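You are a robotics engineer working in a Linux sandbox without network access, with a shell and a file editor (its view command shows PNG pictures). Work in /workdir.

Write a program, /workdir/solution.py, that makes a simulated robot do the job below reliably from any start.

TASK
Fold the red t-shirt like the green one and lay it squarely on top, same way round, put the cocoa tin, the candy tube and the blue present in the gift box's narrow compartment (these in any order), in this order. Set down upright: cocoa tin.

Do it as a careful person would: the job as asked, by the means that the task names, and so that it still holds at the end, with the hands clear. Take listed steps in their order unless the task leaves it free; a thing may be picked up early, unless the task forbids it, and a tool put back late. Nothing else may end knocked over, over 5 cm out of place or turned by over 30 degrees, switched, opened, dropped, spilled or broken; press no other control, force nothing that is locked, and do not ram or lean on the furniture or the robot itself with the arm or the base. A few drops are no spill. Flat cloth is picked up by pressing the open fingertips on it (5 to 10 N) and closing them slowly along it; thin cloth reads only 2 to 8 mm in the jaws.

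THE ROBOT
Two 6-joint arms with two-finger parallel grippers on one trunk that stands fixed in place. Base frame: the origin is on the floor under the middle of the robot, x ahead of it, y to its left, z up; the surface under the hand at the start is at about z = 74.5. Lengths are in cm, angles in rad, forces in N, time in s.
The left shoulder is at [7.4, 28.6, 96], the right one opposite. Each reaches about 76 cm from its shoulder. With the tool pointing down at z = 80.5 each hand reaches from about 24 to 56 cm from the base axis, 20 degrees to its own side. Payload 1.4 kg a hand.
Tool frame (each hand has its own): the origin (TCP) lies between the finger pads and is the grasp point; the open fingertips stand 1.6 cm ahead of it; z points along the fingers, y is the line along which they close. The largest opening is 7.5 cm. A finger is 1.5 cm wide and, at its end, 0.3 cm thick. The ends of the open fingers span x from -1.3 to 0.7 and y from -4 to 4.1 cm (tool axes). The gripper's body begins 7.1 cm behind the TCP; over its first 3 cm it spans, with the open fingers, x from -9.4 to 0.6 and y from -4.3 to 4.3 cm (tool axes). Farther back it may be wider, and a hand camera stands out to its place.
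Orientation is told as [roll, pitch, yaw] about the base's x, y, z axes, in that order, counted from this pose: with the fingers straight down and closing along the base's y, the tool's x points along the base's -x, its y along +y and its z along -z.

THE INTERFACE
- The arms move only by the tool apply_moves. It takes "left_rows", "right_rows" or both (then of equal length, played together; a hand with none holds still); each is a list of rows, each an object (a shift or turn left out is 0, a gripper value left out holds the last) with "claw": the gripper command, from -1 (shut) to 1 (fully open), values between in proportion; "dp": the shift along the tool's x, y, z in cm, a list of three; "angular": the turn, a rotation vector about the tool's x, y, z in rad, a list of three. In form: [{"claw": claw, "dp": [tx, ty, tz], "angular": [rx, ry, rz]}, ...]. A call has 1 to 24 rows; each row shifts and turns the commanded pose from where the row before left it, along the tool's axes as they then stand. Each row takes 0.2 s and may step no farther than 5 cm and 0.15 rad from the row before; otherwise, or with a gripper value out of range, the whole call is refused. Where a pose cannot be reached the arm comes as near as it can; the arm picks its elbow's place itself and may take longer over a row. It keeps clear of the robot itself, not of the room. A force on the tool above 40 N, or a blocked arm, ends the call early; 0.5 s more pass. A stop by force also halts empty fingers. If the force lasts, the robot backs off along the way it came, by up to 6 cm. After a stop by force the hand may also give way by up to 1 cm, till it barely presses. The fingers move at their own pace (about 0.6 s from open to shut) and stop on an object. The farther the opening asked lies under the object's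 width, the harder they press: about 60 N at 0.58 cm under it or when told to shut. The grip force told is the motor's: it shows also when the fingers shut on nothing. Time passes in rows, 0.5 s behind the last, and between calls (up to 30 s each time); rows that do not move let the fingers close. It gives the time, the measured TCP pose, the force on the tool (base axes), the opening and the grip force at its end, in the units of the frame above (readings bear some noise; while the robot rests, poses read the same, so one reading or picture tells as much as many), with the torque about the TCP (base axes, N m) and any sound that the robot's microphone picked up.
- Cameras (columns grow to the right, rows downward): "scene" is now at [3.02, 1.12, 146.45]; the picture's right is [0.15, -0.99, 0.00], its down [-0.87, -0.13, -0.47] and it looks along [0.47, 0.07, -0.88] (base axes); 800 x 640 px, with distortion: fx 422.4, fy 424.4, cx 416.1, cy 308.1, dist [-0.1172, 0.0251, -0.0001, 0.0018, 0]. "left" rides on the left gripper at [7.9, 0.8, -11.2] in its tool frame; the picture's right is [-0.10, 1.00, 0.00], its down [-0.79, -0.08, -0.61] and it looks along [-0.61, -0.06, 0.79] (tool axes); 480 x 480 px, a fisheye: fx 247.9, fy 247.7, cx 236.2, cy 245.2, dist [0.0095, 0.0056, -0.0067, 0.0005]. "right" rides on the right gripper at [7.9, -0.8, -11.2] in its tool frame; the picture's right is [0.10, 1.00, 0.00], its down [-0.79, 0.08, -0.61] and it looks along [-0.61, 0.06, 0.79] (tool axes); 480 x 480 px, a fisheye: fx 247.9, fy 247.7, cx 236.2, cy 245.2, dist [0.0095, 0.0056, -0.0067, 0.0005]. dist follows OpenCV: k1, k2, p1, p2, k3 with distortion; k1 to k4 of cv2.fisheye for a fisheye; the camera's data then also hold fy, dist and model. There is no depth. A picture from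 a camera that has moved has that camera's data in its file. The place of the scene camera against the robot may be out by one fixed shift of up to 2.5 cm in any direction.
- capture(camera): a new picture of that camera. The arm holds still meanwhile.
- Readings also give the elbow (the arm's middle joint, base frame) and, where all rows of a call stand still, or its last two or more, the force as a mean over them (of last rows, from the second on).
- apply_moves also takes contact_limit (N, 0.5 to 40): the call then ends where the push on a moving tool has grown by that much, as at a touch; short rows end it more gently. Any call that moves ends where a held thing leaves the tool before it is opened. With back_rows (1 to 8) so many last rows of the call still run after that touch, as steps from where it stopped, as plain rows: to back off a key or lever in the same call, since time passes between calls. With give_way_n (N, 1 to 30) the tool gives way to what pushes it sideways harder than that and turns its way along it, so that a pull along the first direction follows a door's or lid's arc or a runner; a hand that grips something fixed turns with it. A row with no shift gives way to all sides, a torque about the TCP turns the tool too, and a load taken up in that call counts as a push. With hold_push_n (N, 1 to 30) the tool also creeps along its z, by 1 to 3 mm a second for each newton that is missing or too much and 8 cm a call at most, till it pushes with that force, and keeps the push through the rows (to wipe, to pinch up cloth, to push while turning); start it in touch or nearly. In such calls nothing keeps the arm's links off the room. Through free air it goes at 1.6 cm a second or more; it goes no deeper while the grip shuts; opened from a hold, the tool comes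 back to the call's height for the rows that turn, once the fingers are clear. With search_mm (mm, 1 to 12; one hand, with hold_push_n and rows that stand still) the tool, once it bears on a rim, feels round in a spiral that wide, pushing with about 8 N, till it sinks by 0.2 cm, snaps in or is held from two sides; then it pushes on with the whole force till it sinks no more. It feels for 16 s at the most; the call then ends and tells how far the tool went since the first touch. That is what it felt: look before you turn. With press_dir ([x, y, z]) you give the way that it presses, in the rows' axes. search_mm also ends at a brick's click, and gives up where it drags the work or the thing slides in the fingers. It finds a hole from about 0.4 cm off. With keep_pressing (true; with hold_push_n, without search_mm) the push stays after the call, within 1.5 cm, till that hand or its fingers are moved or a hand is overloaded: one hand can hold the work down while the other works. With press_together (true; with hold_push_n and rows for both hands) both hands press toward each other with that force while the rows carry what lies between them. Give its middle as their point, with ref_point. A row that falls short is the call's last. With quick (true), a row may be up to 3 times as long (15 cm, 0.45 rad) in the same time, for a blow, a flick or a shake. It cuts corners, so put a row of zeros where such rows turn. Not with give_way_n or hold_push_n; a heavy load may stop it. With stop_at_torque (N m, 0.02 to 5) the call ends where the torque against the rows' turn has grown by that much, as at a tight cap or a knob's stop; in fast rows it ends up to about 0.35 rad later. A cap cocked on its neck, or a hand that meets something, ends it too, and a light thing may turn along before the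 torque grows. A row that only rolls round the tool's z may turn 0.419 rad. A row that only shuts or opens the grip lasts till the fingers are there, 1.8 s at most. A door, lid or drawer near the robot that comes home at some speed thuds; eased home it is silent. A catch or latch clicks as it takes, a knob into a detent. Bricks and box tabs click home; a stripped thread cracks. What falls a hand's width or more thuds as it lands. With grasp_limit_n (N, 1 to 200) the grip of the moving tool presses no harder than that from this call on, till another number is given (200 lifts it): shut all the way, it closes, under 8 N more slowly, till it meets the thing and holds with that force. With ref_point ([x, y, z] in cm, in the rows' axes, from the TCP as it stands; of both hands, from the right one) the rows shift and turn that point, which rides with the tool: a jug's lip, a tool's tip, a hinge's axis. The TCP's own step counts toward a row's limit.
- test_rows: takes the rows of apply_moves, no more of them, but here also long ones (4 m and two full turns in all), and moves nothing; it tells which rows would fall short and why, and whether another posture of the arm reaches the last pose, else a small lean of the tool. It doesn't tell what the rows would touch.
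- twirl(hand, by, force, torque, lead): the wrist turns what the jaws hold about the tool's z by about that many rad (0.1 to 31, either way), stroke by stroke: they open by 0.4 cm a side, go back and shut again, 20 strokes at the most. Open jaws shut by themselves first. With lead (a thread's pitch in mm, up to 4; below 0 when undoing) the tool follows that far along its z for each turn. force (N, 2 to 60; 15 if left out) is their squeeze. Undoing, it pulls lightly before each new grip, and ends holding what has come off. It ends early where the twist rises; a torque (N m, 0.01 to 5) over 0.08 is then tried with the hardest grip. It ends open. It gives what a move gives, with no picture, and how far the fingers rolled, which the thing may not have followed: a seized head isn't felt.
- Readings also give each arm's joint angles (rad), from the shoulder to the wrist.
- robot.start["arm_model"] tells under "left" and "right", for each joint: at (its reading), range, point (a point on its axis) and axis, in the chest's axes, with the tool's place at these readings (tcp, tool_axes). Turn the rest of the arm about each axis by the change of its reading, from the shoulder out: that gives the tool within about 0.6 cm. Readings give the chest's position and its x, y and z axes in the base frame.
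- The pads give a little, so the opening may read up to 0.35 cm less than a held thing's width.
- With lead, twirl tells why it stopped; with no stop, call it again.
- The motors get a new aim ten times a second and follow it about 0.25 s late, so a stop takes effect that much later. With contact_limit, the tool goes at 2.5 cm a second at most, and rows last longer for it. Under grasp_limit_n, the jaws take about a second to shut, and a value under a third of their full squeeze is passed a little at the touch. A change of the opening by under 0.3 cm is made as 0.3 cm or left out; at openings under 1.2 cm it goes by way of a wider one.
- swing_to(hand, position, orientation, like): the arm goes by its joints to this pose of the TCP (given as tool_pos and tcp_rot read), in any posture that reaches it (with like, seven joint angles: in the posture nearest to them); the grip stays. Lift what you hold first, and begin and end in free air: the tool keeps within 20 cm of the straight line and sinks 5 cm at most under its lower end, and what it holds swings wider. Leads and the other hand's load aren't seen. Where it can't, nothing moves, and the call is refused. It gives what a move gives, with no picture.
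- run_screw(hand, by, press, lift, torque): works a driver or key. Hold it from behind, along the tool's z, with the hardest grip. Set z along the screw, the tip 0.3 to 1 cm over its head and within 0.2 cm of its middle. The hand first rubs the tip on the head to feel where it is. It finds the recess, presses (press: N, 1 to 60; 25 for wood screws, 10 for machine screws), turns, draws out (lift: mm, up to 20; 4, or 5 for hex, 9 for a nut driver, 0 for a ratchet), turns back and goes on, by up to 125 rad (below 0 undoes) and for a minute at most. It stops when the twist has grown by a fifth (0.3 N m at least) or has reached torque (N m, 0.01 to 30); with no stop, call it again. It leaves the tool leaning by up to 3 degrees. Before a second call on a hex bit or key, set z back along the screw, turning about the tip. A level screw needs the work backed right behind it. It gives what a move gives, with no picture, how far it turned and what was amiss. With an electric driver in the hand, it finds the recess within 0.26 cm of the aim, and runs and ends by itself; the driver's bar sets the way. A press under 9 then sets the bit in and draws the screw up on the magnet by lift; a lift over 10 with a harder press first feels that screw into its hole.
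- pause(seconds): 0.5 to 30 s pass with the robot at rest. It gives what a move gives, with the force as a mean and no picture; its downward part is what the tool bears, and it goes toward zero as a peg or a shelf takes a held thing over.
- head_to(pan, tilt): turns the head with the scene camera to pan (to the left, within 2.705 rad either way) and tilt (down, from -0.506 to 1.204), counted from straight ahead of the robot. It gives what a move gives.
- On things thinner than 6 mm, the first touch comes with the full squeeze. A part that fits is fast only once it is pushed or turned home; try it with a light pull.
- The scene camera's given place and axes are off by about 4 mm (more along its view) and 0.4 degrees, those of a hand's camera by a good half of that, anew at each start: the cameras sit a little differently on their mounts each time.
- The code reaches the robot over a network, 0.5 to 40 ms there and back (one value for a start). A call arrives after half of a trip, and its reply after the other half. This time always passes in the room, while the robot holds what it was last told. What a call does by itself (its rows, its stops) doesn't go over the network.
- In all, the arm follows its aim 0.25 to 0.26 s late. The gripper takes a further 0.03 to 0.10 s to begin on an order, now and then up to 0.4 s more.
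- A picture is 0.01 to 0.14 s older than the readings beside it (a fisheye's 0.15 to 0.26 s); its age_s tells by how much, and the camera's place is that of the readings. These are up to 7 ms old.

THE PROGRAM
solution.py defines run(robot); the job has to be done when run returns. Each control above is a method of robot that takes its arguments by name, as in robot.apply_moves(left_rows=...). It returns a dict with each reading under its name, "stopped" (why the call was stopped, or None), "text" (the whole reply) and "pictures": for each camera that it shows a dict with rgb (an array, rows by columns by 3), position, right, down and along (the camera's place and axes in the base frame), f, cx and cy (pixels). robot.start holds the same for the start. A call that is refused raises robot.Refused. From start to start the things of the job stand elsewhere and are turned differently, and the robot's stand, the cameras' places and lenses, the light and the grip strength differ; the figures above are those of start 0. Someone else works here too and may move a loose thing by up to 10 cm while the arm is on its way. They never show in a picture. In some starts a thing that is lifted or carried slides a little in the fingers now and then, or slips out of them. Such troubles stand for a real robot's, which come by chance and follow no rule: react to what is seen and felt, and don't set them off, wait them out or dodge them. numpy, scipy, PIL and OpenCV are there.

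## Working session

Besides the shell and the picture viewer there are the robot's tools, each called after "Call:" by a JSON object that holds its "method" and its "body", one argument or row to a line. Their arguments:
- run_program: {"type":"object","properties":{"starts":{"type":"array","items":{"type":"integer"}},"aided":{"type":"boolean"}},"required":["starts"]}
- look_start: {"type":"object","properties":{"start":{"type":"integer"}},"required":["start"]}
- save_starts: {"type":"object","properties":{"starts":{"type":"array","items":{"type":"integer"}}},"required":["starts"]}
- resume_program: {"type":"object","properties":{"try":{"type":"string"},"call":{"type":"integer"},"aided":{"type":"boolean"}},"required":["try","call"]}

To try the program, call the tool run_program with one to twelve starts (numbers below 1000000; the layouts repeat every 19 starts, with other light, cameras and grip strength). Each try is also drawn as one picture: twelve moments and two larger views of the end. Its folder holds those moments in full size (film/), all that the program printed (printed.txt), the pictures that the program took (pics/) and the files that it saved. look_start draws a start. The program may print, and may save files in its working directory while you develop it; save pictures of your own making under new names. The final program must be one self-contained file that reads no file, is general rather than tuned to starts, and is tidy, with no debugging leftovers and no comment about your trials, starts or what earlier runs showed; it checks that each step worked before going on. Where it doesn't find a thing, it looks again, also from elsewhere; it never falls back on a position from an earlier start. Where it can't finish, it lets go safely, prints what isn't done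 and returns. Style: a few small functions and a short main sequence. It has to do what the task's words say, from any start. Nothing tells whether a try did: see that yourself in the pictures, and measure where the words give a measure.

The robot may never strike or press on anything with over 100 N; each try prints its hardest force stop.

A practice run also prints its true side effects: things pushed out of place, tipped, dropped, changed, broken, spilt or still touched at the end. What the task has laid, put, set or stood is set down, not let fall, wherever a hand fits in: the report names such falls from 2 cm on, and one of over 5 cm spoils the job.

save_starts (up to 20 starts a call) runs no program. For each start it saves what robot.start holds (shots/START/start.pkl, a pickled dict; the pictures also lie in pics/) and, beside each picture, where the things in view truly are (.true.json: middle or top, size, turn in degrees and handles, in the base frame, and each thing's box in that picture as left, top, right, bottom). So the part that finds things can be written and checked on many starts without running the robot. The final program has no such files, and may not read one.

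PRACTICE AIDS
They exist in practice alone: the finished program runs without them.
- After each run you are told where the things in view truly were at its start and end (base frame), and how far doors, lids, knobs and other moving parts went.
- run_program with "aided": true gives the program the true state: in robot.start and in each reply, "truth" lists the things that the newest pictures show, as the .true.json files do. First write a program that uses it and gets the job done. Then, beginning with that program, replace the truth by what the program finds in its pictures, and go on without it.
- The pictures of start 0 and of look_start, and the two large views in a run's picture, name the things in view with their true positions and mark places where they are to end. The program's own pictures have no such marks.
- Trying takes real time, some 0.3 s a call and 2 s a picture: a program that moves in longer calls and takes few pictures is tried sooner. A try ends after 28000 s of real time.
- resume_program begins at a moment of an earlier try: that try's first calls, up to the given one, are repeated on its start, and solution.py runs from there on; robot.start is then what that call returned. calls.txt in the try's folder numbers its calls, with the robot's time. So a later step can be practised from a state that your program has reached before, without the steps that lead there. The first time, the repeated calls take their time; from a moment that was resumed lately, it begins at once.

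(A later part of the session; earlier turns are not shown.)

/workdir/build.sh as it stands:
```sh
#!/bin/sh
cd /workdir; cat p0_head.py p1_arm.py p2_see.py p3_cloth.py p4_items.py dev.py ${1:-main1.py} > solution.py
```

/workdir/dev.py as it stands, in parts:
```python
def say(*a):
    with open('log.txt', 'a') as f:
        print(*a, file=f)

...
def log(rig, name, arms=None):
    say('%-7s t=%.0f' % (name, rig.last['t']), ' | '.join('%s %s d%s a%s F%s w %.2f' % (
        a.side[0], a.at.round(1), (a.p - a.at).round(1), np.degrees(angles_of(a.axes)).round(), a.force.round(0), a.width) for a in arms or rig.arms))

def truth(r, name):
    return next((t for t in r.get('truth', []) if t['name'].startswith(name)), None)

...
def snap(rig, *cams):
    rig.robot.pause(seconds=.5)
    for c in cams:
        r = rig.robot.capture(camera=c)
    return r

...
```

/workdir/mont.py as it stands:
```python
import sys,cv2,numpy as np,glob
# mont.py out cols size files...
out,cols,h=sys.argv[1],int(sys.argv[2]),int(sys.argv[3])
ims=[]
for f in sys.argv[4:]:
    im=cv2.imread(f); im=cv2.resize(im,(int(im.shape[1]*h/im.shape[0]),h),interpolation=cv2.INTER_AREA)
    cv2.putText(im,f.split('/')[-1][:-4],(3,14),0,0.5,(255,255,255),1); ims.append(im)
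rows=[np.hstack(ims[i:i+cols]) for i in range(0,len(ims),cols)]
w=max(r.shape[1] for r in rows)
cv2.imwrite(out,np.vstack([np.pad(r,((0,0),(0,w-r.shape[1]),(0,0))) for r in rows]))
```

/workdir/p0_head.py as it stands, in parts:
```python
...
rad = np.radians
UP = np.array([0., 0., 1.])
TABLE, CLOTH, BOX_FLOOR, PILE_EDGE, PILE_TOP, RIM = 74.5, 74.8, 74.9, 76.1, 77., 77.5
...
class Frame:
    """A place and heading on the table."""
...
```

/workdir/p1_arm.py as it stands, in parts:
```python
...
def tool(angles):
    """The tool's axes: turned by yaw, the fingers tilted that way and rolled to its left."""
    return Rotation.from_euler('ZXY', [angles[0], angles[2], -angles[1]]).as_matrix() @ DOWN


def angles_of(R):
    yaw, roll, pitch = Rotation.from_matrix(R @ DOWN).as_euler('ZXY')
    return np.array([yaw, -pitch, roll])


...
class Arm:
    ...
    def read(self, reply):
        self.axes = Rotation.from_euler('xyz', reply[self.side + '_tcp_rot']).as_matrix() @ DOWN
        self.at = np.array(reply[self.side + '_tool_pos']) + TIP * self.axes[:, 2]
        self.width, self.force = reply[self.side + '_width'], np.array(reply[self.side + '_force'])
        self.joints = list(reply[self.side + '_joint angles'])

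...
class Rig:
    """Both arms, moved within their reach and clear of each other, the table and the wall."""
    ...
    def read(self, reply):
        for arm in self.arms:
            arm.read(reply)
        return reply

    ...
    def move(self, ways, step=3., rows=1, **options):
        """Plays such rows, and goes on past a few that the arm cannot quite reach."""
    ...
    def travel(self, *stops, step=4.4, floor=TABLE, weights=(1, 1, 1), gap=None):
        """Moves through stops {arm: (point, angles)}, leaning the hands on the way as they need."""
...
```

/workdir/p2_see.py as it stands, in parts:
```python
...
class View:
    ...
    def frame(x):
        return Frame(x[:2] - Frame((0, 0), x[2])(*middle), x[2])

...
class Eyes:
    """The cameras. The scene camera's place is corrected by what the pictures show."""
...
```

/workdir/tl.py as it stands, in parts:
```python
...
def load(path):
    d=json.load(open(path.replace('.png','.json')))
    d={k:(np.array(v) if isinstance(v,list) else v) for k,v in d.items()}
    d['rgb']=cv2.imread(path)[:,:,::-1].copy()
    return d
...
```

```bash
cd /workdir && cut -c1-200 runs/026_start14/log.txt | sed -n '/^TRUE END/,$p' | grep -v "^find [cb][al]" | head -70; ls runs/026_start12/film runs/026_start12/pics | head -60; sed -n 14,24p runs/026_start12/calls.txt | cut -c1-300
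```

```text
TRUE END corners [[7.7, 9.4], [-10.8, 9.3], [-12.8, -8.1], [6.4, -10.7]] own [[1.4, 4.3], [4.2, -5.0], [0.4, 1.4], [2.4, -1.2]] neck [8.  1.1] top 80.9
find cocoa tin 2.95 0.74 [ 54.5 -33.6  77.5] 0 0; 2.02 0.71 [21.4 14.8 76.8] 91 1;
plan blue present 0.2 [-34.  25.] [27. 40.] [13.3 -7.6]
refind blue present 0.68 [-0.3 -0.9  0.7] -2.0
refind blue present 0.7 [-0.2 -0.4  0. ] -0.0
grip    t=208 r [ 31.4 -32.   76.6] d[-0.4 -0.1 -0.4] a[-37.  26.   0.] F[-1.  1.  2.] w 4.19
   want [ 31.5 -32.   76.8]
in hand 0.61 [ 0.01  0.16 -0.02 -0.39]
fix right [-0.8  1.1 -0.7] [-1.  5.  0.] 0.96 216
low -12 t=223 r [ 70.  -17.3  78.1] d[-0.1 -0.2  0.5] a[25. 42. -0.] F[-2.  0. -0.] w 4.10
   want [ 70.  -17.4  78.7]
set     t=224 r [ 70.  -17.3  78. ] d[-0.1 -0.2 -0.7] a[25. 42. -0.] F[-0.  1.  1.] w 4.10
find cocoa tin 2.93 0.73 [ 54.5 -33.6  77.5] 0 0; 2.05 0.72 [21.4 13.9 76.8] 91 1;
plan cocoa tin -1.0 [-4. 40.] [ 7. 40.] [12.4 -0.7]
refind cocoa tin 0.9 [ 0.5 -1.9  1.2] 0.0
refind cocoa tin 0.88 [-0.6  0.   0.1] 0.0
grip    t=251 r [ 55.7 -35.6  79.9] d[ 0.   0.1 -0.8] a[-5. 41.  0.] F[-2.  0.  1.] w 4.38
   want [ 54.8 -35.5  79.2]
in hand 0.78 [ 0.11  0.58 -0.   -0.02]
fix right [-0.2  0.8 -1.5] [-2.  3.  1.] 1.0 206
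low -1  t=264 r [ 69.  -10.5  82.5] d[-1.1 -0.3 -0.3] a[11. 47.  1.] F[8. 3. 0.] w 4.38
   want [ 68.7 -10.4  82.3]
set     t=265 r [ 69.1 -10.5  82.2] d[-1.3 -0.3 -2.1] a[11. 48.  1.] F[4. 1. 2.] w 4.38
LAPSE [('right', "row 1 (row 1: the arm can't take that pose from this posture; short by 0.0 cm and 0.052 rad)")]
reset   t=273 l [22.3 50.1 98.2] d[-0.3 -0.1 -0.2] a[50.  1. -0.] F[ 0. -0.  0.] w 4.00 | r [ 29.5 -31.1 110.8] d[-0.5  0.1  0.2] a[ 1. 33.  0.] F[-1. -1. -1.] w 6.40
find cocoa tin 2.02 0.73 [21.4 13.3 76.8] 88 1; 2.01 0.73 [21.3 13.3 76.8] 90 1;
plan candy tube -1.3 [64. 45.] [ 7. 45.] [12.4  6.1]
refind candy tube 0.7 [ 0.6 -0.2  0.9] 0.0
refind candy tube 0.63 [-0.6  0.3  0.1] 0.0
grip    t=291 r [ 30.3 -18.5  79.9] d[ 0.2 -0.2 -0.2] a[64. 45. -0.] F[-2.  0.  0.] w 3.46
   want [ 30.4 -18.6  80.1]
in hand 0.82 [ 0.09 -0.11 -0.02 -0.04]
fix right [-0.1 -0.2 -1.1] [-1.  5.  2.] 1.0 212
low 0   t=307 r [67.5 -2.5 81.1] d[0.  0.5 1. ] a[12. 48.  0.] F[ 4.  2. -1.] w 3.46
   want [67.5 -2.4 81.6]
set     t=309 r [67.7 -2.4 81. ] d[-0.2  0.4 -0.5] a[12. 49.  0.] F[3. 2. 2.] w 3.46
find cocoa tin 2.01 0.71 [21.4 12.2 76.8] 90 1; 2.01 0.71 [21.4 12.3 76.8] 88 1;
plan cocoa tin -17.1 [90.  0.] [21. 90.] [-12.4  24.4]
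refind cocoa tin -0.03 [-0.5 -0.8 -0.3] -1.0
RETRY   t=324 r [21.4 13.1 84.2] d[-0.   0.2 -0.5] a[89. -0. -0.] F[-2. -4. -1.] w 7.17
the cocoa tin is no longer where it was
find cocoa tin 2.00 0.42 [69.3 -9.8 76.7] 186 1; 1.99 0.42 [69.3 -9.8 76.7] 186 1;
plan cocoa tin -4.7 [ 6. 40.] [ 81. -50.] [-14.4 -23.8]
refind cocoa tin 0.36 [ 1.2 -0.4  1.6] 2.0
refind cocoa tin 0.4 [ 0.4  0.4 -0.2] 14.0
grip    t=347 r [ 69.6 -10.2  76.6] d[-0.8 -0.6 -2.5] a[22. 43.  1.] F[2. 0. 5.] w 4.51
   want [ 69.8 -10.3  76.9]
in hand 0.98 [ 1.34 -1.99 -0.01 -0.2 ]
low 1   t=363 r [ 43.7 -38.2  79.1] d[-0.9  0.2 -3.8] a[ 82. -51.   0.] F[-1. -1. 15.] w 4.51
   want [ 43.4 -37.9  77.9]
in hand 0.98 [ 0.    0.   -0.01 -0.07]
low 2   t=374 r [ 43.6 -38.1  79.2] d[-1.   0.3 -4.6] a[ 83. -52.   1.] F[-1. -2. 16.] w 4.51
   want [ 43.3 -37.9  77.9]
in hand 0.97 [0.   0.   0.   0.07]
low 1   t=385 r [ 43.8 -38.1  79.1] d[-1.2  0.2 -4.4] a[ 83. -51.  -0.] F[-0.  1. 16.] w 4.51
   want [ 43.4 -37.9  77.9]
TROUBLE t=388 r [ 43.6 -37.7  89.6] d[0.1 0.5 1.6] a[ 81. -50.   1.] F[ 0. -0. -2.] w 4.51
the cocoa tin does not go down
LAPSE stopped in row 2 (right hand): the force on the tool passed its limit at 40 N (the readings are from after the stop); the commanded pose is now the measured one
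RETRY   t=398 r [ 65.8 -12.3  81.5] d[ 0.3 -0.   0.9] a[23. 40.  0.] F[ 7.  2. -0.] w 6.40
stopped in row 2 (right hand): the force on the tool passed its limit at 40 N (the readings are from after the stop); the commanded pose is now the measured one
find cocoa tin 2.08 0.74 [21.4 13.8 76.8] 90 1; 2.08 0.75 [21.4 13.2 76.8] 88 1;
plan cocoa tin -30.5 [90. 20.] [ 15. 110.] [-4.5 23.4]
refind cocoa tin -0.03 [-0.4 -0.6 -0.3] -2.0
RETRY   t=412 r [21.1 12.6 84.7] d[ 0.2  0.  -1.6] a[89. 20.  0.] F[ 1. -1.  2.] w 7.26
the cocoa tin is no longer where it was
find cocoa tin 2.01 0.72 [21.4 13.1 76.8] 88 1; 2.00 0.72 [21.4 13.1 76.8] 90 1;
plan cocoa tin -39.9 [88. 40.] [ 40. 130.] [ 3.5 22.4]
LAPSE [('right', "row 17 (row 17: the arm would meet the robot's body; short by 1.6 cm and 0.0 rad)")]
refind cocoa tin -0.01 [-0.7 -2.4 -3.4] 0.0
runs/026_start12/film:
00_0s.png
01_6s.png
02_7s.png
03_12s.png
04_18s.png
05_30s.png
06_36s.png
07_43s.png
08_52s.png
09_53s.png
10_67s.png
11_68s.png

runs/026_start12/pics:
000_left.json
000_left.png
000_right.json
000_right.png
000_scene.json
000_scene.png
006_scene.json
006_scene.png
008_scene.json
008_scene.png
013_left.json
013_left.png
015_right.json
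015_right.png
032_scene.json
032_scene.png
046_scene.json
046_scene.png
14 15.7 s apply_moves
15 16.9 s apply_moves
16 17.6 s apply_moves
17 20.4 s apply_moves
18 21.7 s apply_moves
19 22.7 s apply_moves
20 24.5 s apply_moves
21 29.5 s apply_moves
22 31.3 s apply_moves
23 32.6 s apply_moves
24 36.5 s apply_moves
```

View /workdir/runs/026_start12/film.png

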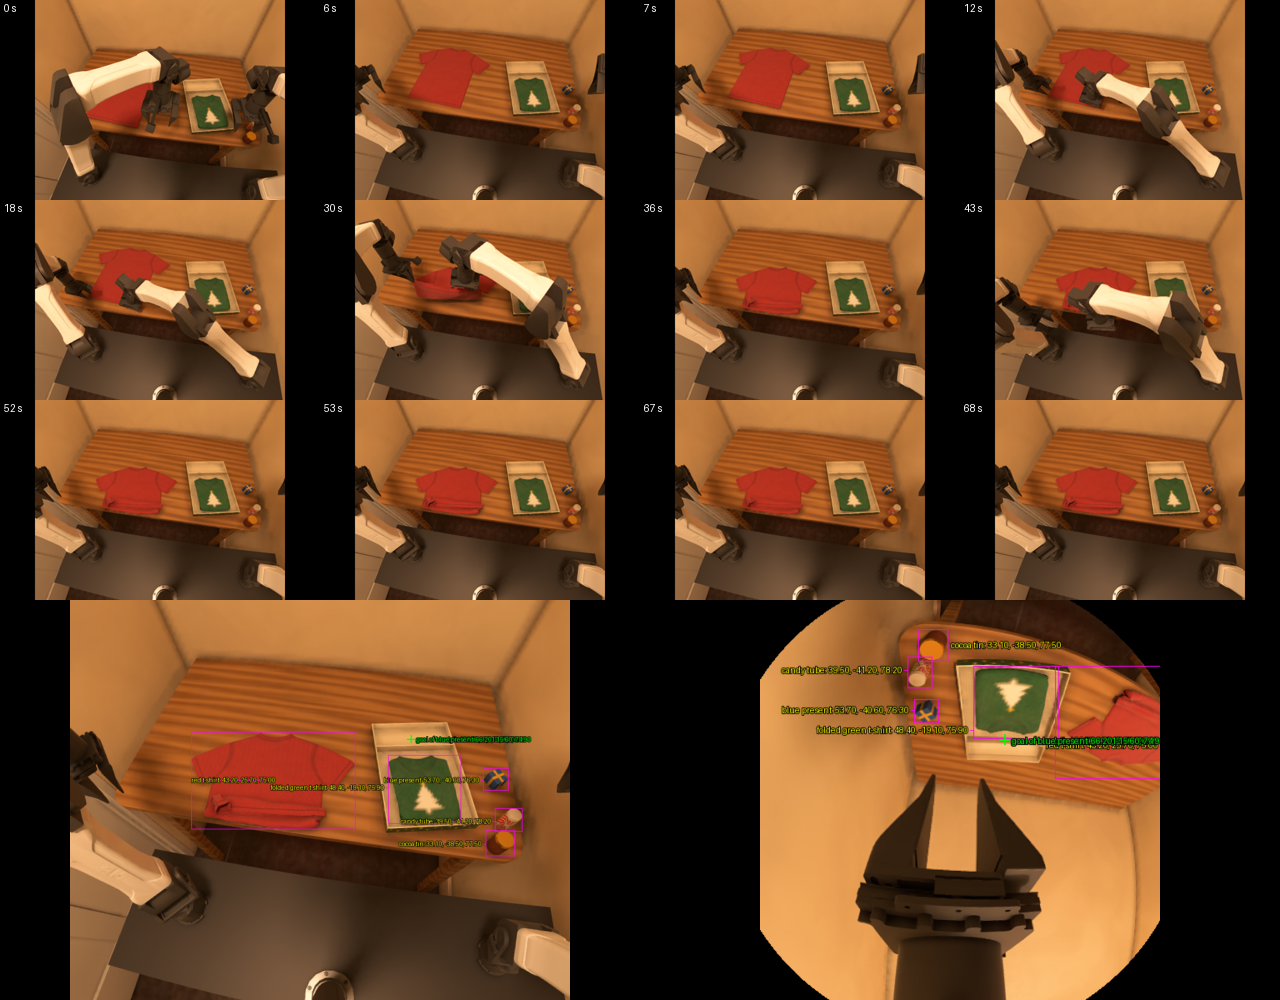

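View /workdir/runs/026_start12/film/05_30s.png

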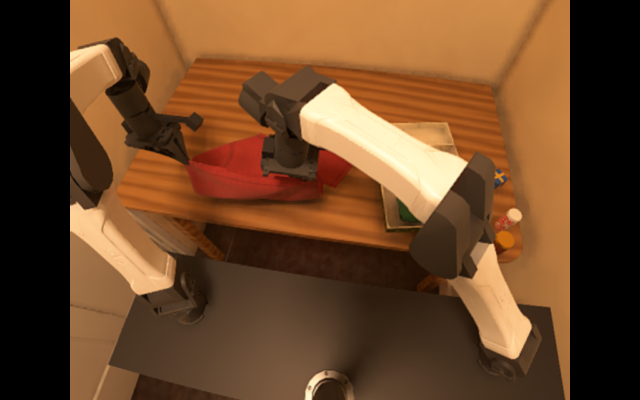

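```bash
cd /workdir && ls runs/026_start12; for r in 024 025; do grep -A3 "^aim" runs/${r}_start12/log.txt | cut -c1-200; done; grep -h "^aim" runs/026_*/log.txt | tr '\n' ' '; diff old/025/p3_cloth.py p3_cloth.py | head -60
```

```text
calls.txt
film
film.png
log.txt
pics
printed.txt
solution.py
aim (11.6 26.0 0°)
fix left [-1.2  0.7 -0.3] [-4. -0. -7.] 0.83 344
fix right [-2.6 -0.6 -0.3] [-2. -0. -3.] 0.88 369
upper (13.6 24.3 3°)
aim (11.6 25.0 0°)
fix left [-1.1  0.7 -0.3] [-3. -0. -7.] 0.84 343
fix right [-2.4 -0.5 -0.2] [-2.  0. -4.] 0.88 371
upper (13.4 23.2 3°)
aim (7.7 26.7 0°) aim (7.7 25.0 0°) aim (7.7 30.8 0°) aim (11.6 25.0 0°) aim (8.6 29.6 0°) aim (7.7 21.8 0°) aim (10.0 30.3 0°) aim (9.2 22.1 0°) aim (7.8 32.5 0°) aim (7.7 28.1 0°) aim (7.7 25.0 0°) aim (7.7 32.2 0°) 11,12c11
<     rig.jaws([arm for arm in bites], gap)
<     rig.shift({arm: above[arm] - arm.at for arm in bites})
---
>     rig.shift({arm: above[arm] - arm.at for arm in bites}, gap=gap)
16,17c15,17
<     press = {arm: pushing(arm.side, xyz(arm.p, z), arm.R, -7 * UP) for arm in bites}
<     rig.travel({arm: (xyz(arm.p, z - .3), arm.angles) for arm in bites},
---
>     touch = {arm: arm.p + (z - arm.at[2]) * UP for arm in bites}
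>     press = {arm: pushing(arm.side, touch[arm], arm.R, -7 * UP) for arm in bites}
>     rig.travel({arm: (touch[arm] - .3 * UP, arm.angles) for arm in bites},
68,69c68,70
<     end = hands(upper, 38.7, 1.6, 15)
<     rig.travel(hands(upper, 35.2, 12, 5), hands(upper, 37.8, 6.5, 10), end, step=1.5, floor=RIM, weights=(1, .5, 3))
---
>     wiped = rig.orient(hands(upper, 41, 1, 15), RIM + 1, (2, 1, 1))
>     end = {arm: (upper(37.4, v, TABLE + 1.6), wiped[arm][1]) for arm, v in across.items()}
>     rig.travel(hands(upper, 34.4, 12, 5), hands(upper, 36.7, 6.5, 10), end, step=1.5, floor=RIM, weights=(2, 1, 1))
74,75c75,76
<     rig.shift({arm: xyz(1.2 * upper.u, TABLE + .5 + arm.drop(2.) - arm.at[2]) for arm in across}, step=.8, floor=RIM - 2)
<     rig.shift({arm: xyz(2.3 * upper.u, 0) for arm in across}, step=1., floor=RIM - 2)
---
>     rig.shift({arm: xyz(1.2 * upper.u, TABLE + .5 + arm.drop(2.) - arm.at[2]) for arm in across}, step=.8)
>     rig.shift({arm: xyz(2.3 * upper.u, 0) for arm in across}, step=1.)
132c133
<     along, bite, middle = {L: 38.8, R: near + 2.3}, 2.8, (near + 43.2) / 2
---
>     along, bite, middle = {L: 38.2, R: near + 2.1}, 2.8, (near + 44.2) / 2
145c146,147
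<             up, left = unit(rad(slope)) * (.5 * sign - (edge(along[arm]) + SIDE_FOLD) * np.array([1, .5]))
---
>             extra = -edge(along[arm]) - SIDE_FOLD
>             up, left = unit(rad(slope)) * [extra, (extra + sign) / 2]
164c166
<     end = over(6.2, 3, 90)
---
>     end = over(6, 3, 90)
182c184
<         rig.travel({R: (pile(u, start, PILE_TOP + 2.5), R.angles)}, {R: (pile(u, (start + 2 * v) / 3, PILE_TOP + 1), R.angles)},
---
>         rig.travel({R: (pile(u, start, PILE_TOP + 2.8), R.angles)}, {R: (pile(u, v, PILE_TOP + 1.8), R.angles)},
185a188,197
> 
> 
> def check_shirt(view, pile):
>     """Tells how far (cm) the red shirt's edges lie from the green one's at the most."""
>     u, v = pile.local(view.outline(largest(view.red), PILE_TOP + 1.5)).T
>     if len(u) < 40:
>         raise Trouble('the red shirt is not to be seen')
>     edges = np.r_[np.percentile(u, [3, 97]), np.percentile(v, [3, 97])]
>     say('edges', edges.round(1))
>     return np.abs(edges - [-11.45, 11.45, -9.45, 9.45]).max()
```

```bash
cd /workdir && cat > main6.py <<'EOF'

def run(robot):
    rig = Rig(robot); eyes = Eyes(rig); L, R = rig.arms
    rig.read(robot.start)
    log(rig, 'start')
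    shirt = Frame((35.2+1.1*0, 36.0), rad(-4)); upper = Frame((11.6, 25.), 0.)
    L.gap = R.gap = 0.
    half = np.linalg.norm(L.at - R.at) / 2 + .3
    across = {L: half, R: -half}
    def hands(frame, u, height, roll=0.):
        return {arm: (frame(u, v, TABLE + height), [frame.yaw + np.pi / 2, 0, rad(roll)]) for arm, v in across.items()}
    L.p = L.p - .3*UP; R.p = R.p - .5*UP
    try:
        for stop in hands(shirt, 2, 6), hands(upper, 17, 14), hands(upper, 15.8, 25), hands(upper, 22, 21), hands(upper, 26, 18.2), hands(upper, 29, 16), hands(upper, 32, 14):
            rig.travel(stop, step=2.5)
            log(rig, 'at'); say(np.round(L.joints, 2), np.round(R.joints, 2))
            snap(rig, 'scene')
    except Trouble as t:
        log(rig, 'TROUBLE'); say(rig.last['text'])
        snap(rig, 'scene', 'left', 'right')
EOF
./build.sh main6.py
```

```text
(no output)
```

Call:
{"method": "resume_program", "body": {
  "try": "026_start12",
  "call": 20,
  "aided": true
}}

```text
start 12: the program ran to its end; ended at 41 s after 21 calls; force stops 0; side effects: eve tee is still touched; picture: runs/027_start12/film.png
truly, at the start (base frame, cm): red t-shirt middle [57.6, 34.0, 74.7], its own corners (two of the hem, then the upper outer ends) [[33.2, 19.3, 74.7], [35.8, 52.5, 74.7], [71.0, 58.3, 74.8], [67.1, 8.0, 74.8]], the middle of its top edge [77.8, 32.5, 74.7], 100% lying open; cocoa tin middle [33.1, -38.5, 77.5], turned 88.0 degrees; gift box's narrow compartment top [66.2, -15.6, 74.9], turned -79.0 degrees; candy tube middle [39.5, -41.2, 78.2], turned 111.0 degrees; blue present middle [53.7, -40.6, 76.3], turned 122.0 degrees; folded green t-shirt middle [48.4, -19.1, 75.9], turned -79.0 degrees; flat gift box middle [53.2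, -18.1, 76.0], turned -79.0 degrees
truly, at the end (base frame, cm): red t-shirt middle [42.4, 24.8, 77.5], its own corners (two of the hem, then the upper outer ends) [[43.9, 8.2, 90.8], [43.2, 40.5, 91.2], [43.3, 50.2, 74.7], [47.8, 0.5, 74.6]], the middle of its top edge [54.6, 26.2, 74.7], 56% lying open; cocoa tin middle [33.1, -38.5, 77.5], turned 88.0 degrees; candy tube middle [39.5, -41.2, 78.2], turned 111.0 degrees; blue present middle [53.7, -40.6, 76.3], turned 122.0 degrees; folded green t-shirt middle [48.4, -19.1, 75.9], turned -79.0 degrees; flat gift box middle [53.2, -18.1, 76.0], turned -79.0 degrees
```

```bash
cd /workdir && cat runs/027_start12/log.txt | cut -c1-220; python mont.py v/m027.png 4 400 runs/027_start12/pics/0*scene.png
```

```text
start   t=24 l [35.5 51.1 75.5] d[0. 0. 0.] a[85. -1. -2.] F[ 0.  0. -1.] w 0.21 | r [33.5 22.6 75.8] d[0. 0. 0.] a[85. 27. -4.] F[ 3.  7. -0.] w 0.21
at      t=26 l [38.5 50.6 80.8] d[-0.3 -0.2 -0.3] a[86.  0. -1.] F[ 0.  1. -2.] w 0.21 | r [35.8 21.4 80.3] d[ 0.4 -0.1  0.2] a[ 88.  25. -12.] F[ 1.  3. -1.] w 0.19
[-0.65  0.65  0.    1.59  0.89  1.56  0.85] [ 1.07  1.12  0.    0.8   0.74  1.54 -0.51]
at      t=29 l [29.6 40.  89.9] d[-1.  -0.4 -1.4] a[89.  1. -2.] F[3. 2. 0.] w 0.21 | r [29.2 10.3 88. ] d[-0.6  0.1  0.5] a[91.  4. -2.] F[-0.  1. -1.] w 0.19
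[-0.55  0.01  0.    2.07  1.02  1.57  1.01] [ 1.09  0.95  0.    0.77  1.36  1.56 -0.5 ]
at      t=32 l [ 28.1  39.3 100.1] d[-0.7  0.2 -0.6] a[90.  2. -3.] F[ 1. -0. -1.] w 0.21 | r [28.  10.2 99.2] d[-0.6  0.2  0.3] a[92. 14. -7.] F[-0. -0. -1.] w 0.19
[-0.56 -0.09  0.    1.77  1.41  1.57  1.02] [ 1.12  0.71  0.    0.74  1.42  1.57 -0.5 ]
at      t=34 l [33.1 39.3 97. ] d[ 0.5  0.3 -1.5] a[89. -0. -1.] F[-2. -1. -2.] w 0.21 | r [33.1  9.7 97.5] d[ 0.5  0.7 -2. ] a[91. 14. -9.] F[-3. -4. -2.] w 0.19
[-0.47  0.11  0.    1.68  1.34  1.57  1.09] [ 1.02  0.76  0.    0.73  1.36  1.57 -0.58]
at      t=36 l [37.2 39.2 94.2] d[ 0.4  0.4 -1.5] a[89.  0. -1.] F[-3. -1. -2.] w 0.21 | r [36.9  9.7 94.5] d[ 0.7  0.7 -1.8] a[ 91.  14. -11.] F[-4. -4. -3.] w 0.19
[-0.41  0.26  0.    1.62  1.26  1.57  1.15] [ 0.96  0.83  0.    0.73  1.28  1.57 -0.65]
at      t=38 l [40.3 39.3 92.2] d[ 0.3  0.3 -1.7] a[90.  0. -1.] F[-3. -0. -1.] w 0.21 | r [40.2 10.  93. ] d[ 0.4  0.4 -2.5] a[ 91.  15. -13.] F[-1. -1.  0.] w 0.19
[-0.38  0.37  0.    1.55  1.21  1.57  1.18] [ 0.92  0.88  0.    0.72  1.2   1.57 -0.71]
at      t=40 l [43.3 39.4 90.5] d[ 0.3  0.2 -2. ] a[90.  0. -1.] F[-4. -1. -2.] w 0.21 | r [43.7 10.  90.6] d[-0.1  0.4 -2.1] a[ 92.  16. -15.] F[ 0. -0. -0.] w 0.19
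[-0.35  0.48  0.    1.45  1.19  1.57  1.21] [ 0.87  0.94  0.    0.72  1.1   1.57 -0.77]
```

View /workdir/v/m027.png

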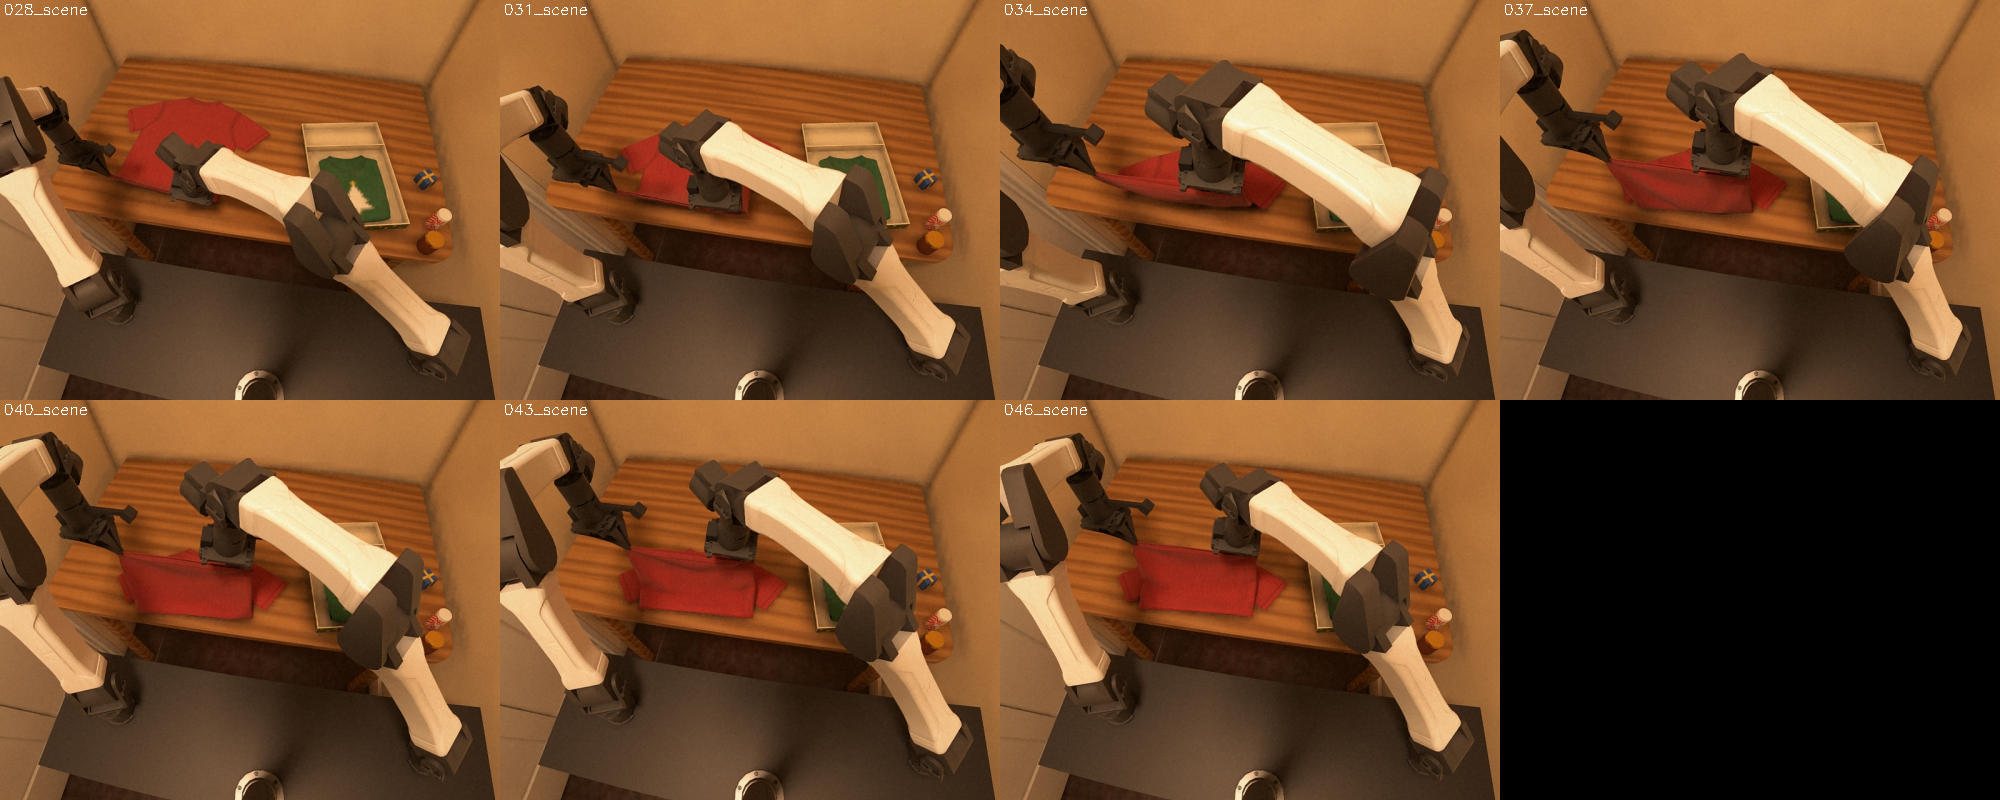

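```bash
cd /workdir && cat > main6.py <<'EOF'

def run(robot):
    print(robot.start['text'])
EOF
./build.sh main6.py
```

```text
(no output)
```

Call:
{"method": "resume_program", "body": {
  "try": "026_start12",
  "call": 21
}}

```text
start 12: the program ran to its end; ended at 30 s after 0 calls; force stops 1, the hardest at 40 N; side effects: eve tee is still touched; picture: runs/028_start12/film.png
truly, at the start (base frame, cm): red t-shirt middle [57.6, 34.0, 74.7], its own corners (two of the hem, then the upper outer ends) [[33.2, 19.3, 74.7], [35.8, 52.5, 74.7], [71.0, 58.3, 74.8], [67.1, 8.0, 74.8]], the middle of its top edge [77.8, 32.5, 74.7], 100% lying open; cocoa tin middle [33.1, -38.5, 77.5], turned 88.0 degrees; gift box's narrow compartment top [66.2, -15.6, 74.9], turned -79.0 degrees; candy tube middle [39.5, -41.2, 78.2], turned 111.0 degrees; blue present middle [53.7, -40.6, 76.3], turned 122.0 degrees; folded green t-shirt middle [48.4, -19.1, 75.9], turned -79.0 degrees; flat gift box middle [53.2, -18.1, 76.0], turned -79.0 degrees
truly, at the end (base frame, cm): red t-shirt middle [43.6, 25.8, 78.9], its own corners (two of the hem, then the upper outer ends) [[34.2, 8.8, 95.1], [34.7, 40.3, 94.7], [49.9, 51.8, 74.6], [54.8, 2.1, 74.6]], the middle of its top edge [60.8, 27.8, 74.7], 73% lying open; cocoa tin middle [33.1, -38.5, 77.5], turned 88.0 degrees; candy tube middle [39.5, -41.2, 78.2], turned 111.0 degrees; blue present middle [53.7, -40.6, 76.3], turned 122.0 degrees; folded green t-shirt middle [48.4, -19.1, 75.9], turned -79.0 degrees; flat gift box middle [53.2, -18.1, 76.0], turned -79.0 degrees
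t: 29.5
left_tool_pos: [34.59, 39.27, 95.78]
left_tcp_rot: [0.051, 0.016, 1.56]
left_force: [4.3, 1.1, 1.8]
left_wrist_torque: [0.04, -0.04, 0.03]
left_width: 0.21
left_grip_force: 57.4
left_joint angles: [-0.442, 0.223, 0.0, 1.67, 1.3, 1.578, 1.119]
left_elbow: [13.1, 33.28, 121.7]
right_tool_pos: [33.58, 10.48, 96.43]
right_tcp_rot: [-0.157, -0.251, 1.653]
right_force: [3.2, 3.2, 0.7]
right_wrist_torque: [-0.01, 0.01, 0.05]
right_width: 0.19
right_grip_force: 49.7
right_joint angles: [1.018, 0.798, 0.0, 0.77, 1.279, 1.55, -0.613]
right_elbow: [16.99, -12.2, 114.4]
left joints allow a turn about the tool's z of: [3.316, -0.873]
right joints allow a turn about the tool's z of: [2.793, -1.396]
chest position: [0.03, -0.0, 96.0]
chest axes: [[1.0, -0.0001, -0.0001], [0.0001, 1.0, 0.0], [0.0001, 0.0, 1.0]]
head pan, tilt: [0.15, 1.049]
stops so far: 1, the hardest at 40 N
stopped in row 21 (left hand): the force on the tool passed its limit at 40 N (the readings are from after the stop); the commanded pose is now the measured one
```

```bash
cd /workdir; awk '$2>236 && $2<350' runs/026_start14/calls.txt | tr '\n' ';' | cut -c1-1500; echo; ls runs/026_start14/pics/*.png | xargs -n1 basename | tr '\n' ' '; ls runs/026_start14/film
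```

```text
148 240.8 s apply_moves;149 241.8 s pause;150 241.8 s capture;151 243.3 s apply_moves;152 244.3 s apply_moves;153 245.3 s pause;154 245.3 s capture;155 246.6 s apply_moves;156 247.5 s apply_moves;157 250.6 s apply_moves;158 255.0 s apply_moves;159 256.0 s pause;160 256.0 s capture;161 257.3 s apply_moves;162 258.5 s apply_moves;163 259.8 s apply_moves;164 261.3 s apply_moves;165 262.6 s apply_moves;166 263.8 s apply_moves;167 265.2 s apply_moves;168 266.3 s apply_moves;169 267.4 s apply_moves;170 268.8 s apply_moves;171 271.8 s apply_moves;172 272.6 s swing_to;173 273.6 s pause;174 273.6 s capture;175 282.7 s apply_moves;176 283.7 s pause;177 283.7 s capture;178 285.0 s apply_moves;179 286.0 s pause;180 286.0 s capture;181 287.3 s apply_moves;182 288.0 s apply_moves;183 290.9 s apply_moves;184 296.5 s apply_moves;185 297.2 s apply_moves;186 298.2 s pause;187 298.2 s capture;188 300.3 s apply_moves;189 301.4 s apply_moves;190 302.5 s apply_moves;191 304.5 s apply_moves;192 305.7 s apply_moves;193 306.9 s apply_moves;194 308.6 s apply_moves;195 309.9 s apply_moves;196 311.4 s apply_moves;197 314.6 s apply_moves;198 315.6 s pause;199 315.6 s capture;200 323.1 s apply_moves;201 324.1 s pause;202 324.1 s capture;203 325.2 s pause;204 325.2 s capture;205 326.2 s apply_moves;206 329.8 s apply_moves;207 330.8 s pause;208 330.8 s capture;209 338.2 s apply_moves;210 339.2 s pause;211 339.2 s capture;212 340.7 s apply_moves;213 341.4 s apply_moves;214 342.4 s pause;215 342.4 s capture;2

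000_left.png 000_right.png 000_scene.png 006_scene.png 008_scene.png 013_left.png 015_right.png 027_left.png 029_right.png 044_scene.png 048_left.png 068_scene.png 072_left.png 075_left.png 089_right.png 092_right.png 106_right.png 115_left.png 116_right.png 145_scene.png 148_scene.png 151_right.png 156_right.png 163_right.png 176_scene.png 179_right.png 184_right.png 190_right.png 206_scene.png 209_right.png 212_right.png 220_right.png 233_scene.png 236_right.png 238_right.png 242_scene.png 245_right.png 249_right.png 257_right.png 266_right.png 276_right.png 290_right.png 294_scene.png 297_right.png 299_right.png 303_scene.png 306_right.png 308_right.png 313_scene.png 316_right.png 318_right.png 322_scene.png 325_right.png 327_right.png 332_scene.png 335_right.png 337_right.png 341_scene.png 344_right.png 346_right.png 350_scene.png 353_right.png 355_right.png 359_scene.png 00_0s.png
01_29s.png
02_62s.png
03_92s.png
04_132s.png
05_186s.png
06_214s.png
07_274s.png
08_372s.png
09_436s.png
10_483s.png
11_514s.png
```

```bash
cd /workdir && P=runs/026_start14/pics; python mont.py v/m.png 4 480 $P/179_right.png $P/184_right.png $P/190_right.png $P/220_right.png $P/245_right.png $P/249_right.png $P/257_right.png; python - <<'EOF'
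from PIL import Image
P='/workdir/runs/026_start14/pics/'
ims=[Image.open(P+f).crop((440,90,680,330)).resize((600,600),Image.LANCZOS) for f in ('176_scene.png','206_scene.png','233_scene.png')]
o=Image.new('RGB',(1800,600))
for i,m in enumerate(ims): o.paste(m,(600*i,0))
o.save('/workdir/v/m2.png')
EOF
python - <<'EOF'
import json
for f in ('176_scene','179_right','184_right','190_right','206_scene'):
    try:
        d=json.load(open(f'/workdir/runs/026_start14/pics/{f}.true.json'))
        print(f,[(t['name'],t.get('centre'),t.get('tilt')) for t in d['things'] if t['name'].startswith('coc')])
    except Exception as e: print(f,e)
EOF
```

```text
176_scene [Errno 2] No such file or directory: '/workdir/runs/026_start14/pics/176_scene.true.json'
179_right [Errno 2] No such file or directory: '/workdir/runs/026_start14/pics/179_right.true.json'
184_right [Errno 2] No such file or directory: '/workdir/runs/026_start14/pics/184_right.true.json'
190_right [Errno 2] No such file or directory: '/workdir/runs/026_start14/pics/190_right.true.json'
206_scene [Errno 2] No such file or directory: '/workdir/runs/026_start14/pics/206_scene.true.json'
```

View /workdir/v/m.png

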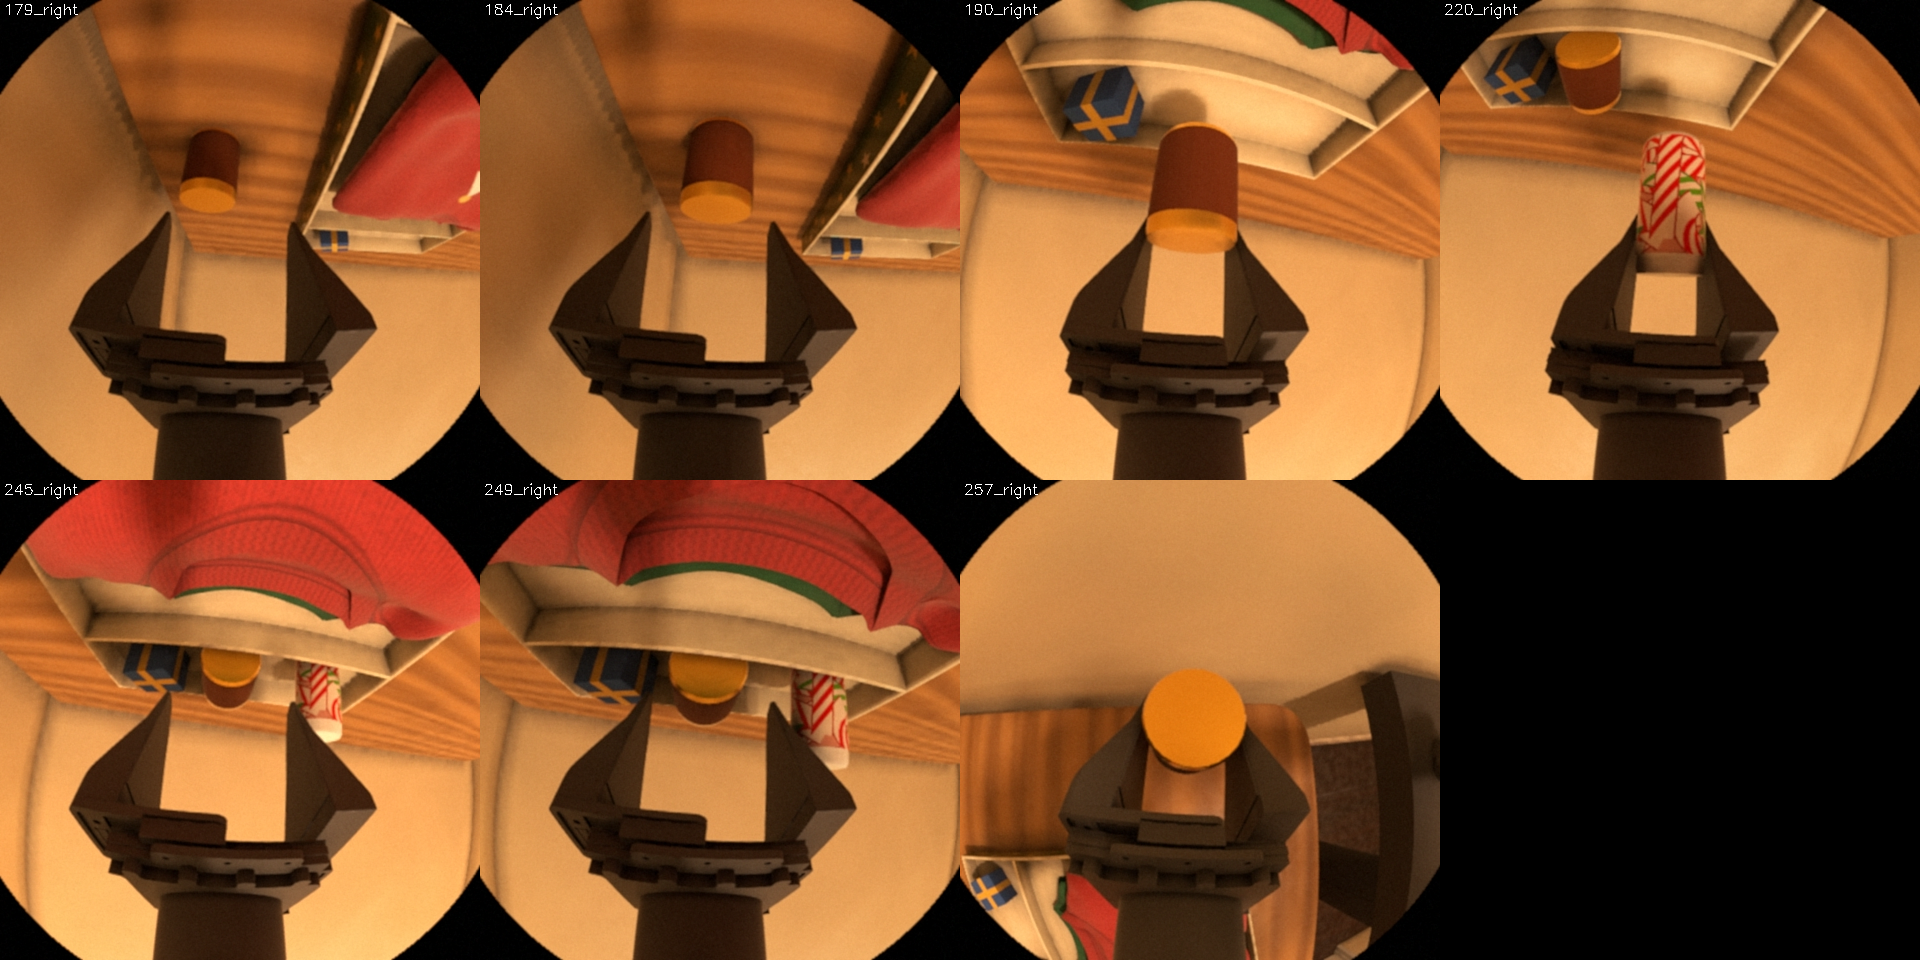

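View /workdir/v/m2.png

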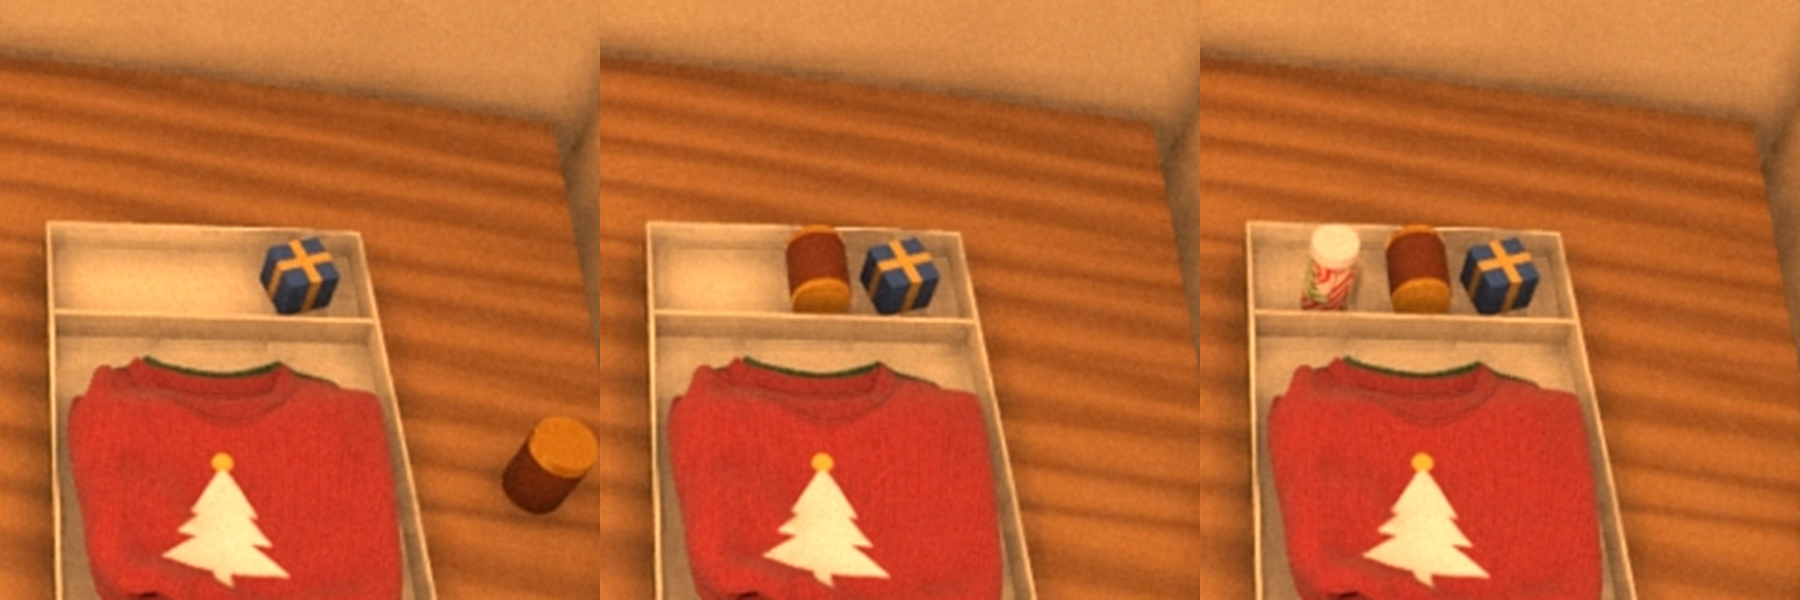

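```bash
cd /workdir && cat > main6.py <<'EOF'

def run(robot):
    rig = Rig(robot); eyes = Eyes(rig); L, R = rig.arms
    rig.read(robot.start); rig.spare[0] = .12
    def show(name):
        r = snap(rig, 'right'); rig.read(robot.pause(seconds=.5)); log(rig, name, [R])
        t = truth(rig.last, 'cocoa') or truth(r, 'cocoa'); say('   ', {k: v for k, v in t.items() if k not in ('box',)} if t else None)
    say(robot.start['text'])
    show('low')
    R.gap = 0.
    R.p = R.at + [-1.1, -.3, -.3]; R.R = tool(rad([10, 45, 0])); R.angles = angles_of(R.R)
    for k in range(2):
        rig.move({R: [(R.p - UP * .9, None, None)]}, step=.6); show('down')
    rig.move({R: [(None, None, 6.4)]}, rows=3); show('open')
    for k in range(3):
        rig.move({R: [(R.p + (-5 * R.R[:, 2] + 2 * UP) / 3, None, None)]}, step=2); show('back')
EOF
./build.sh main6.py
```

```text
(no output)
```

Call:
{"method": "resume_program", "body": {
  "try": "026_start14",
  "call": 166,
  "aided": true
}}

```text
start 14: the program ran to its end; ended at 286 s after 28 calls; force stops 0; side effects: none; picture: runs/029_start14/film.png
truly, at the start (base frame, cm): red t-shirt middle [54.1, 32.3, 74.7], its own corners (two of the hem, then the upper outer ends) [[30.1, 16.9, 74.7], [31.9, 50.1, 74.7], [66.9, 56.8, 74.8], [64.2, 6.4, 74.8]], the middle of its top edge [74.4, 31.2, 74.7], 100% lying open; cocoa tin middle [53.6, -35.0, 77.5], turned 94.0 degrees; gift box's narrow compartment top [68.0, -10.5, 74.9], turned -83.0 degrees; candy tube middle [29.4, -20.3, 78.2], turned 56.0 degrees; blue present middle [31.1, -31.9, 76.3], turned -124.0 degrees; folded green t-shirt middle [50.0, -12.7, 75.9], turned -84.0 degrees; flat gift box middle [54.9, -12.1, 76.0], turned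 -83.0 degrees
truly, at the end (base frame, cm): red t-shirt middle [47.5, -12.4, 78.1], its own corners (two of the hem, then the upper outer ends) [[50.9, -8.3, 77.6], [54.7, -17.2, 77.9], [50.3, -11.3, 77.1], [52.5, -13.6, 77.1]], the middle of its top edge [57.8, -10.8, 77.1], 30% lying open; cocoa tin middle [68.0, -11.2, 77.2], turned 97.0 degrees; gift box's narrow compartment top [68.0, -10.5, 74.9], turned -83.0 degrees; candy tube middle [29.4, -20.3, 78.2], turned 56.0 degrees; blue present middle [69.1, -17.5, 76.7], turned -66.0 degrees; flat gift box middle [54.8, -12.1, 76.0], turned -83.0 degrees; folded green t-shirt middle [50.0, -12.7, 75.9], turned -84.0 degrees
```

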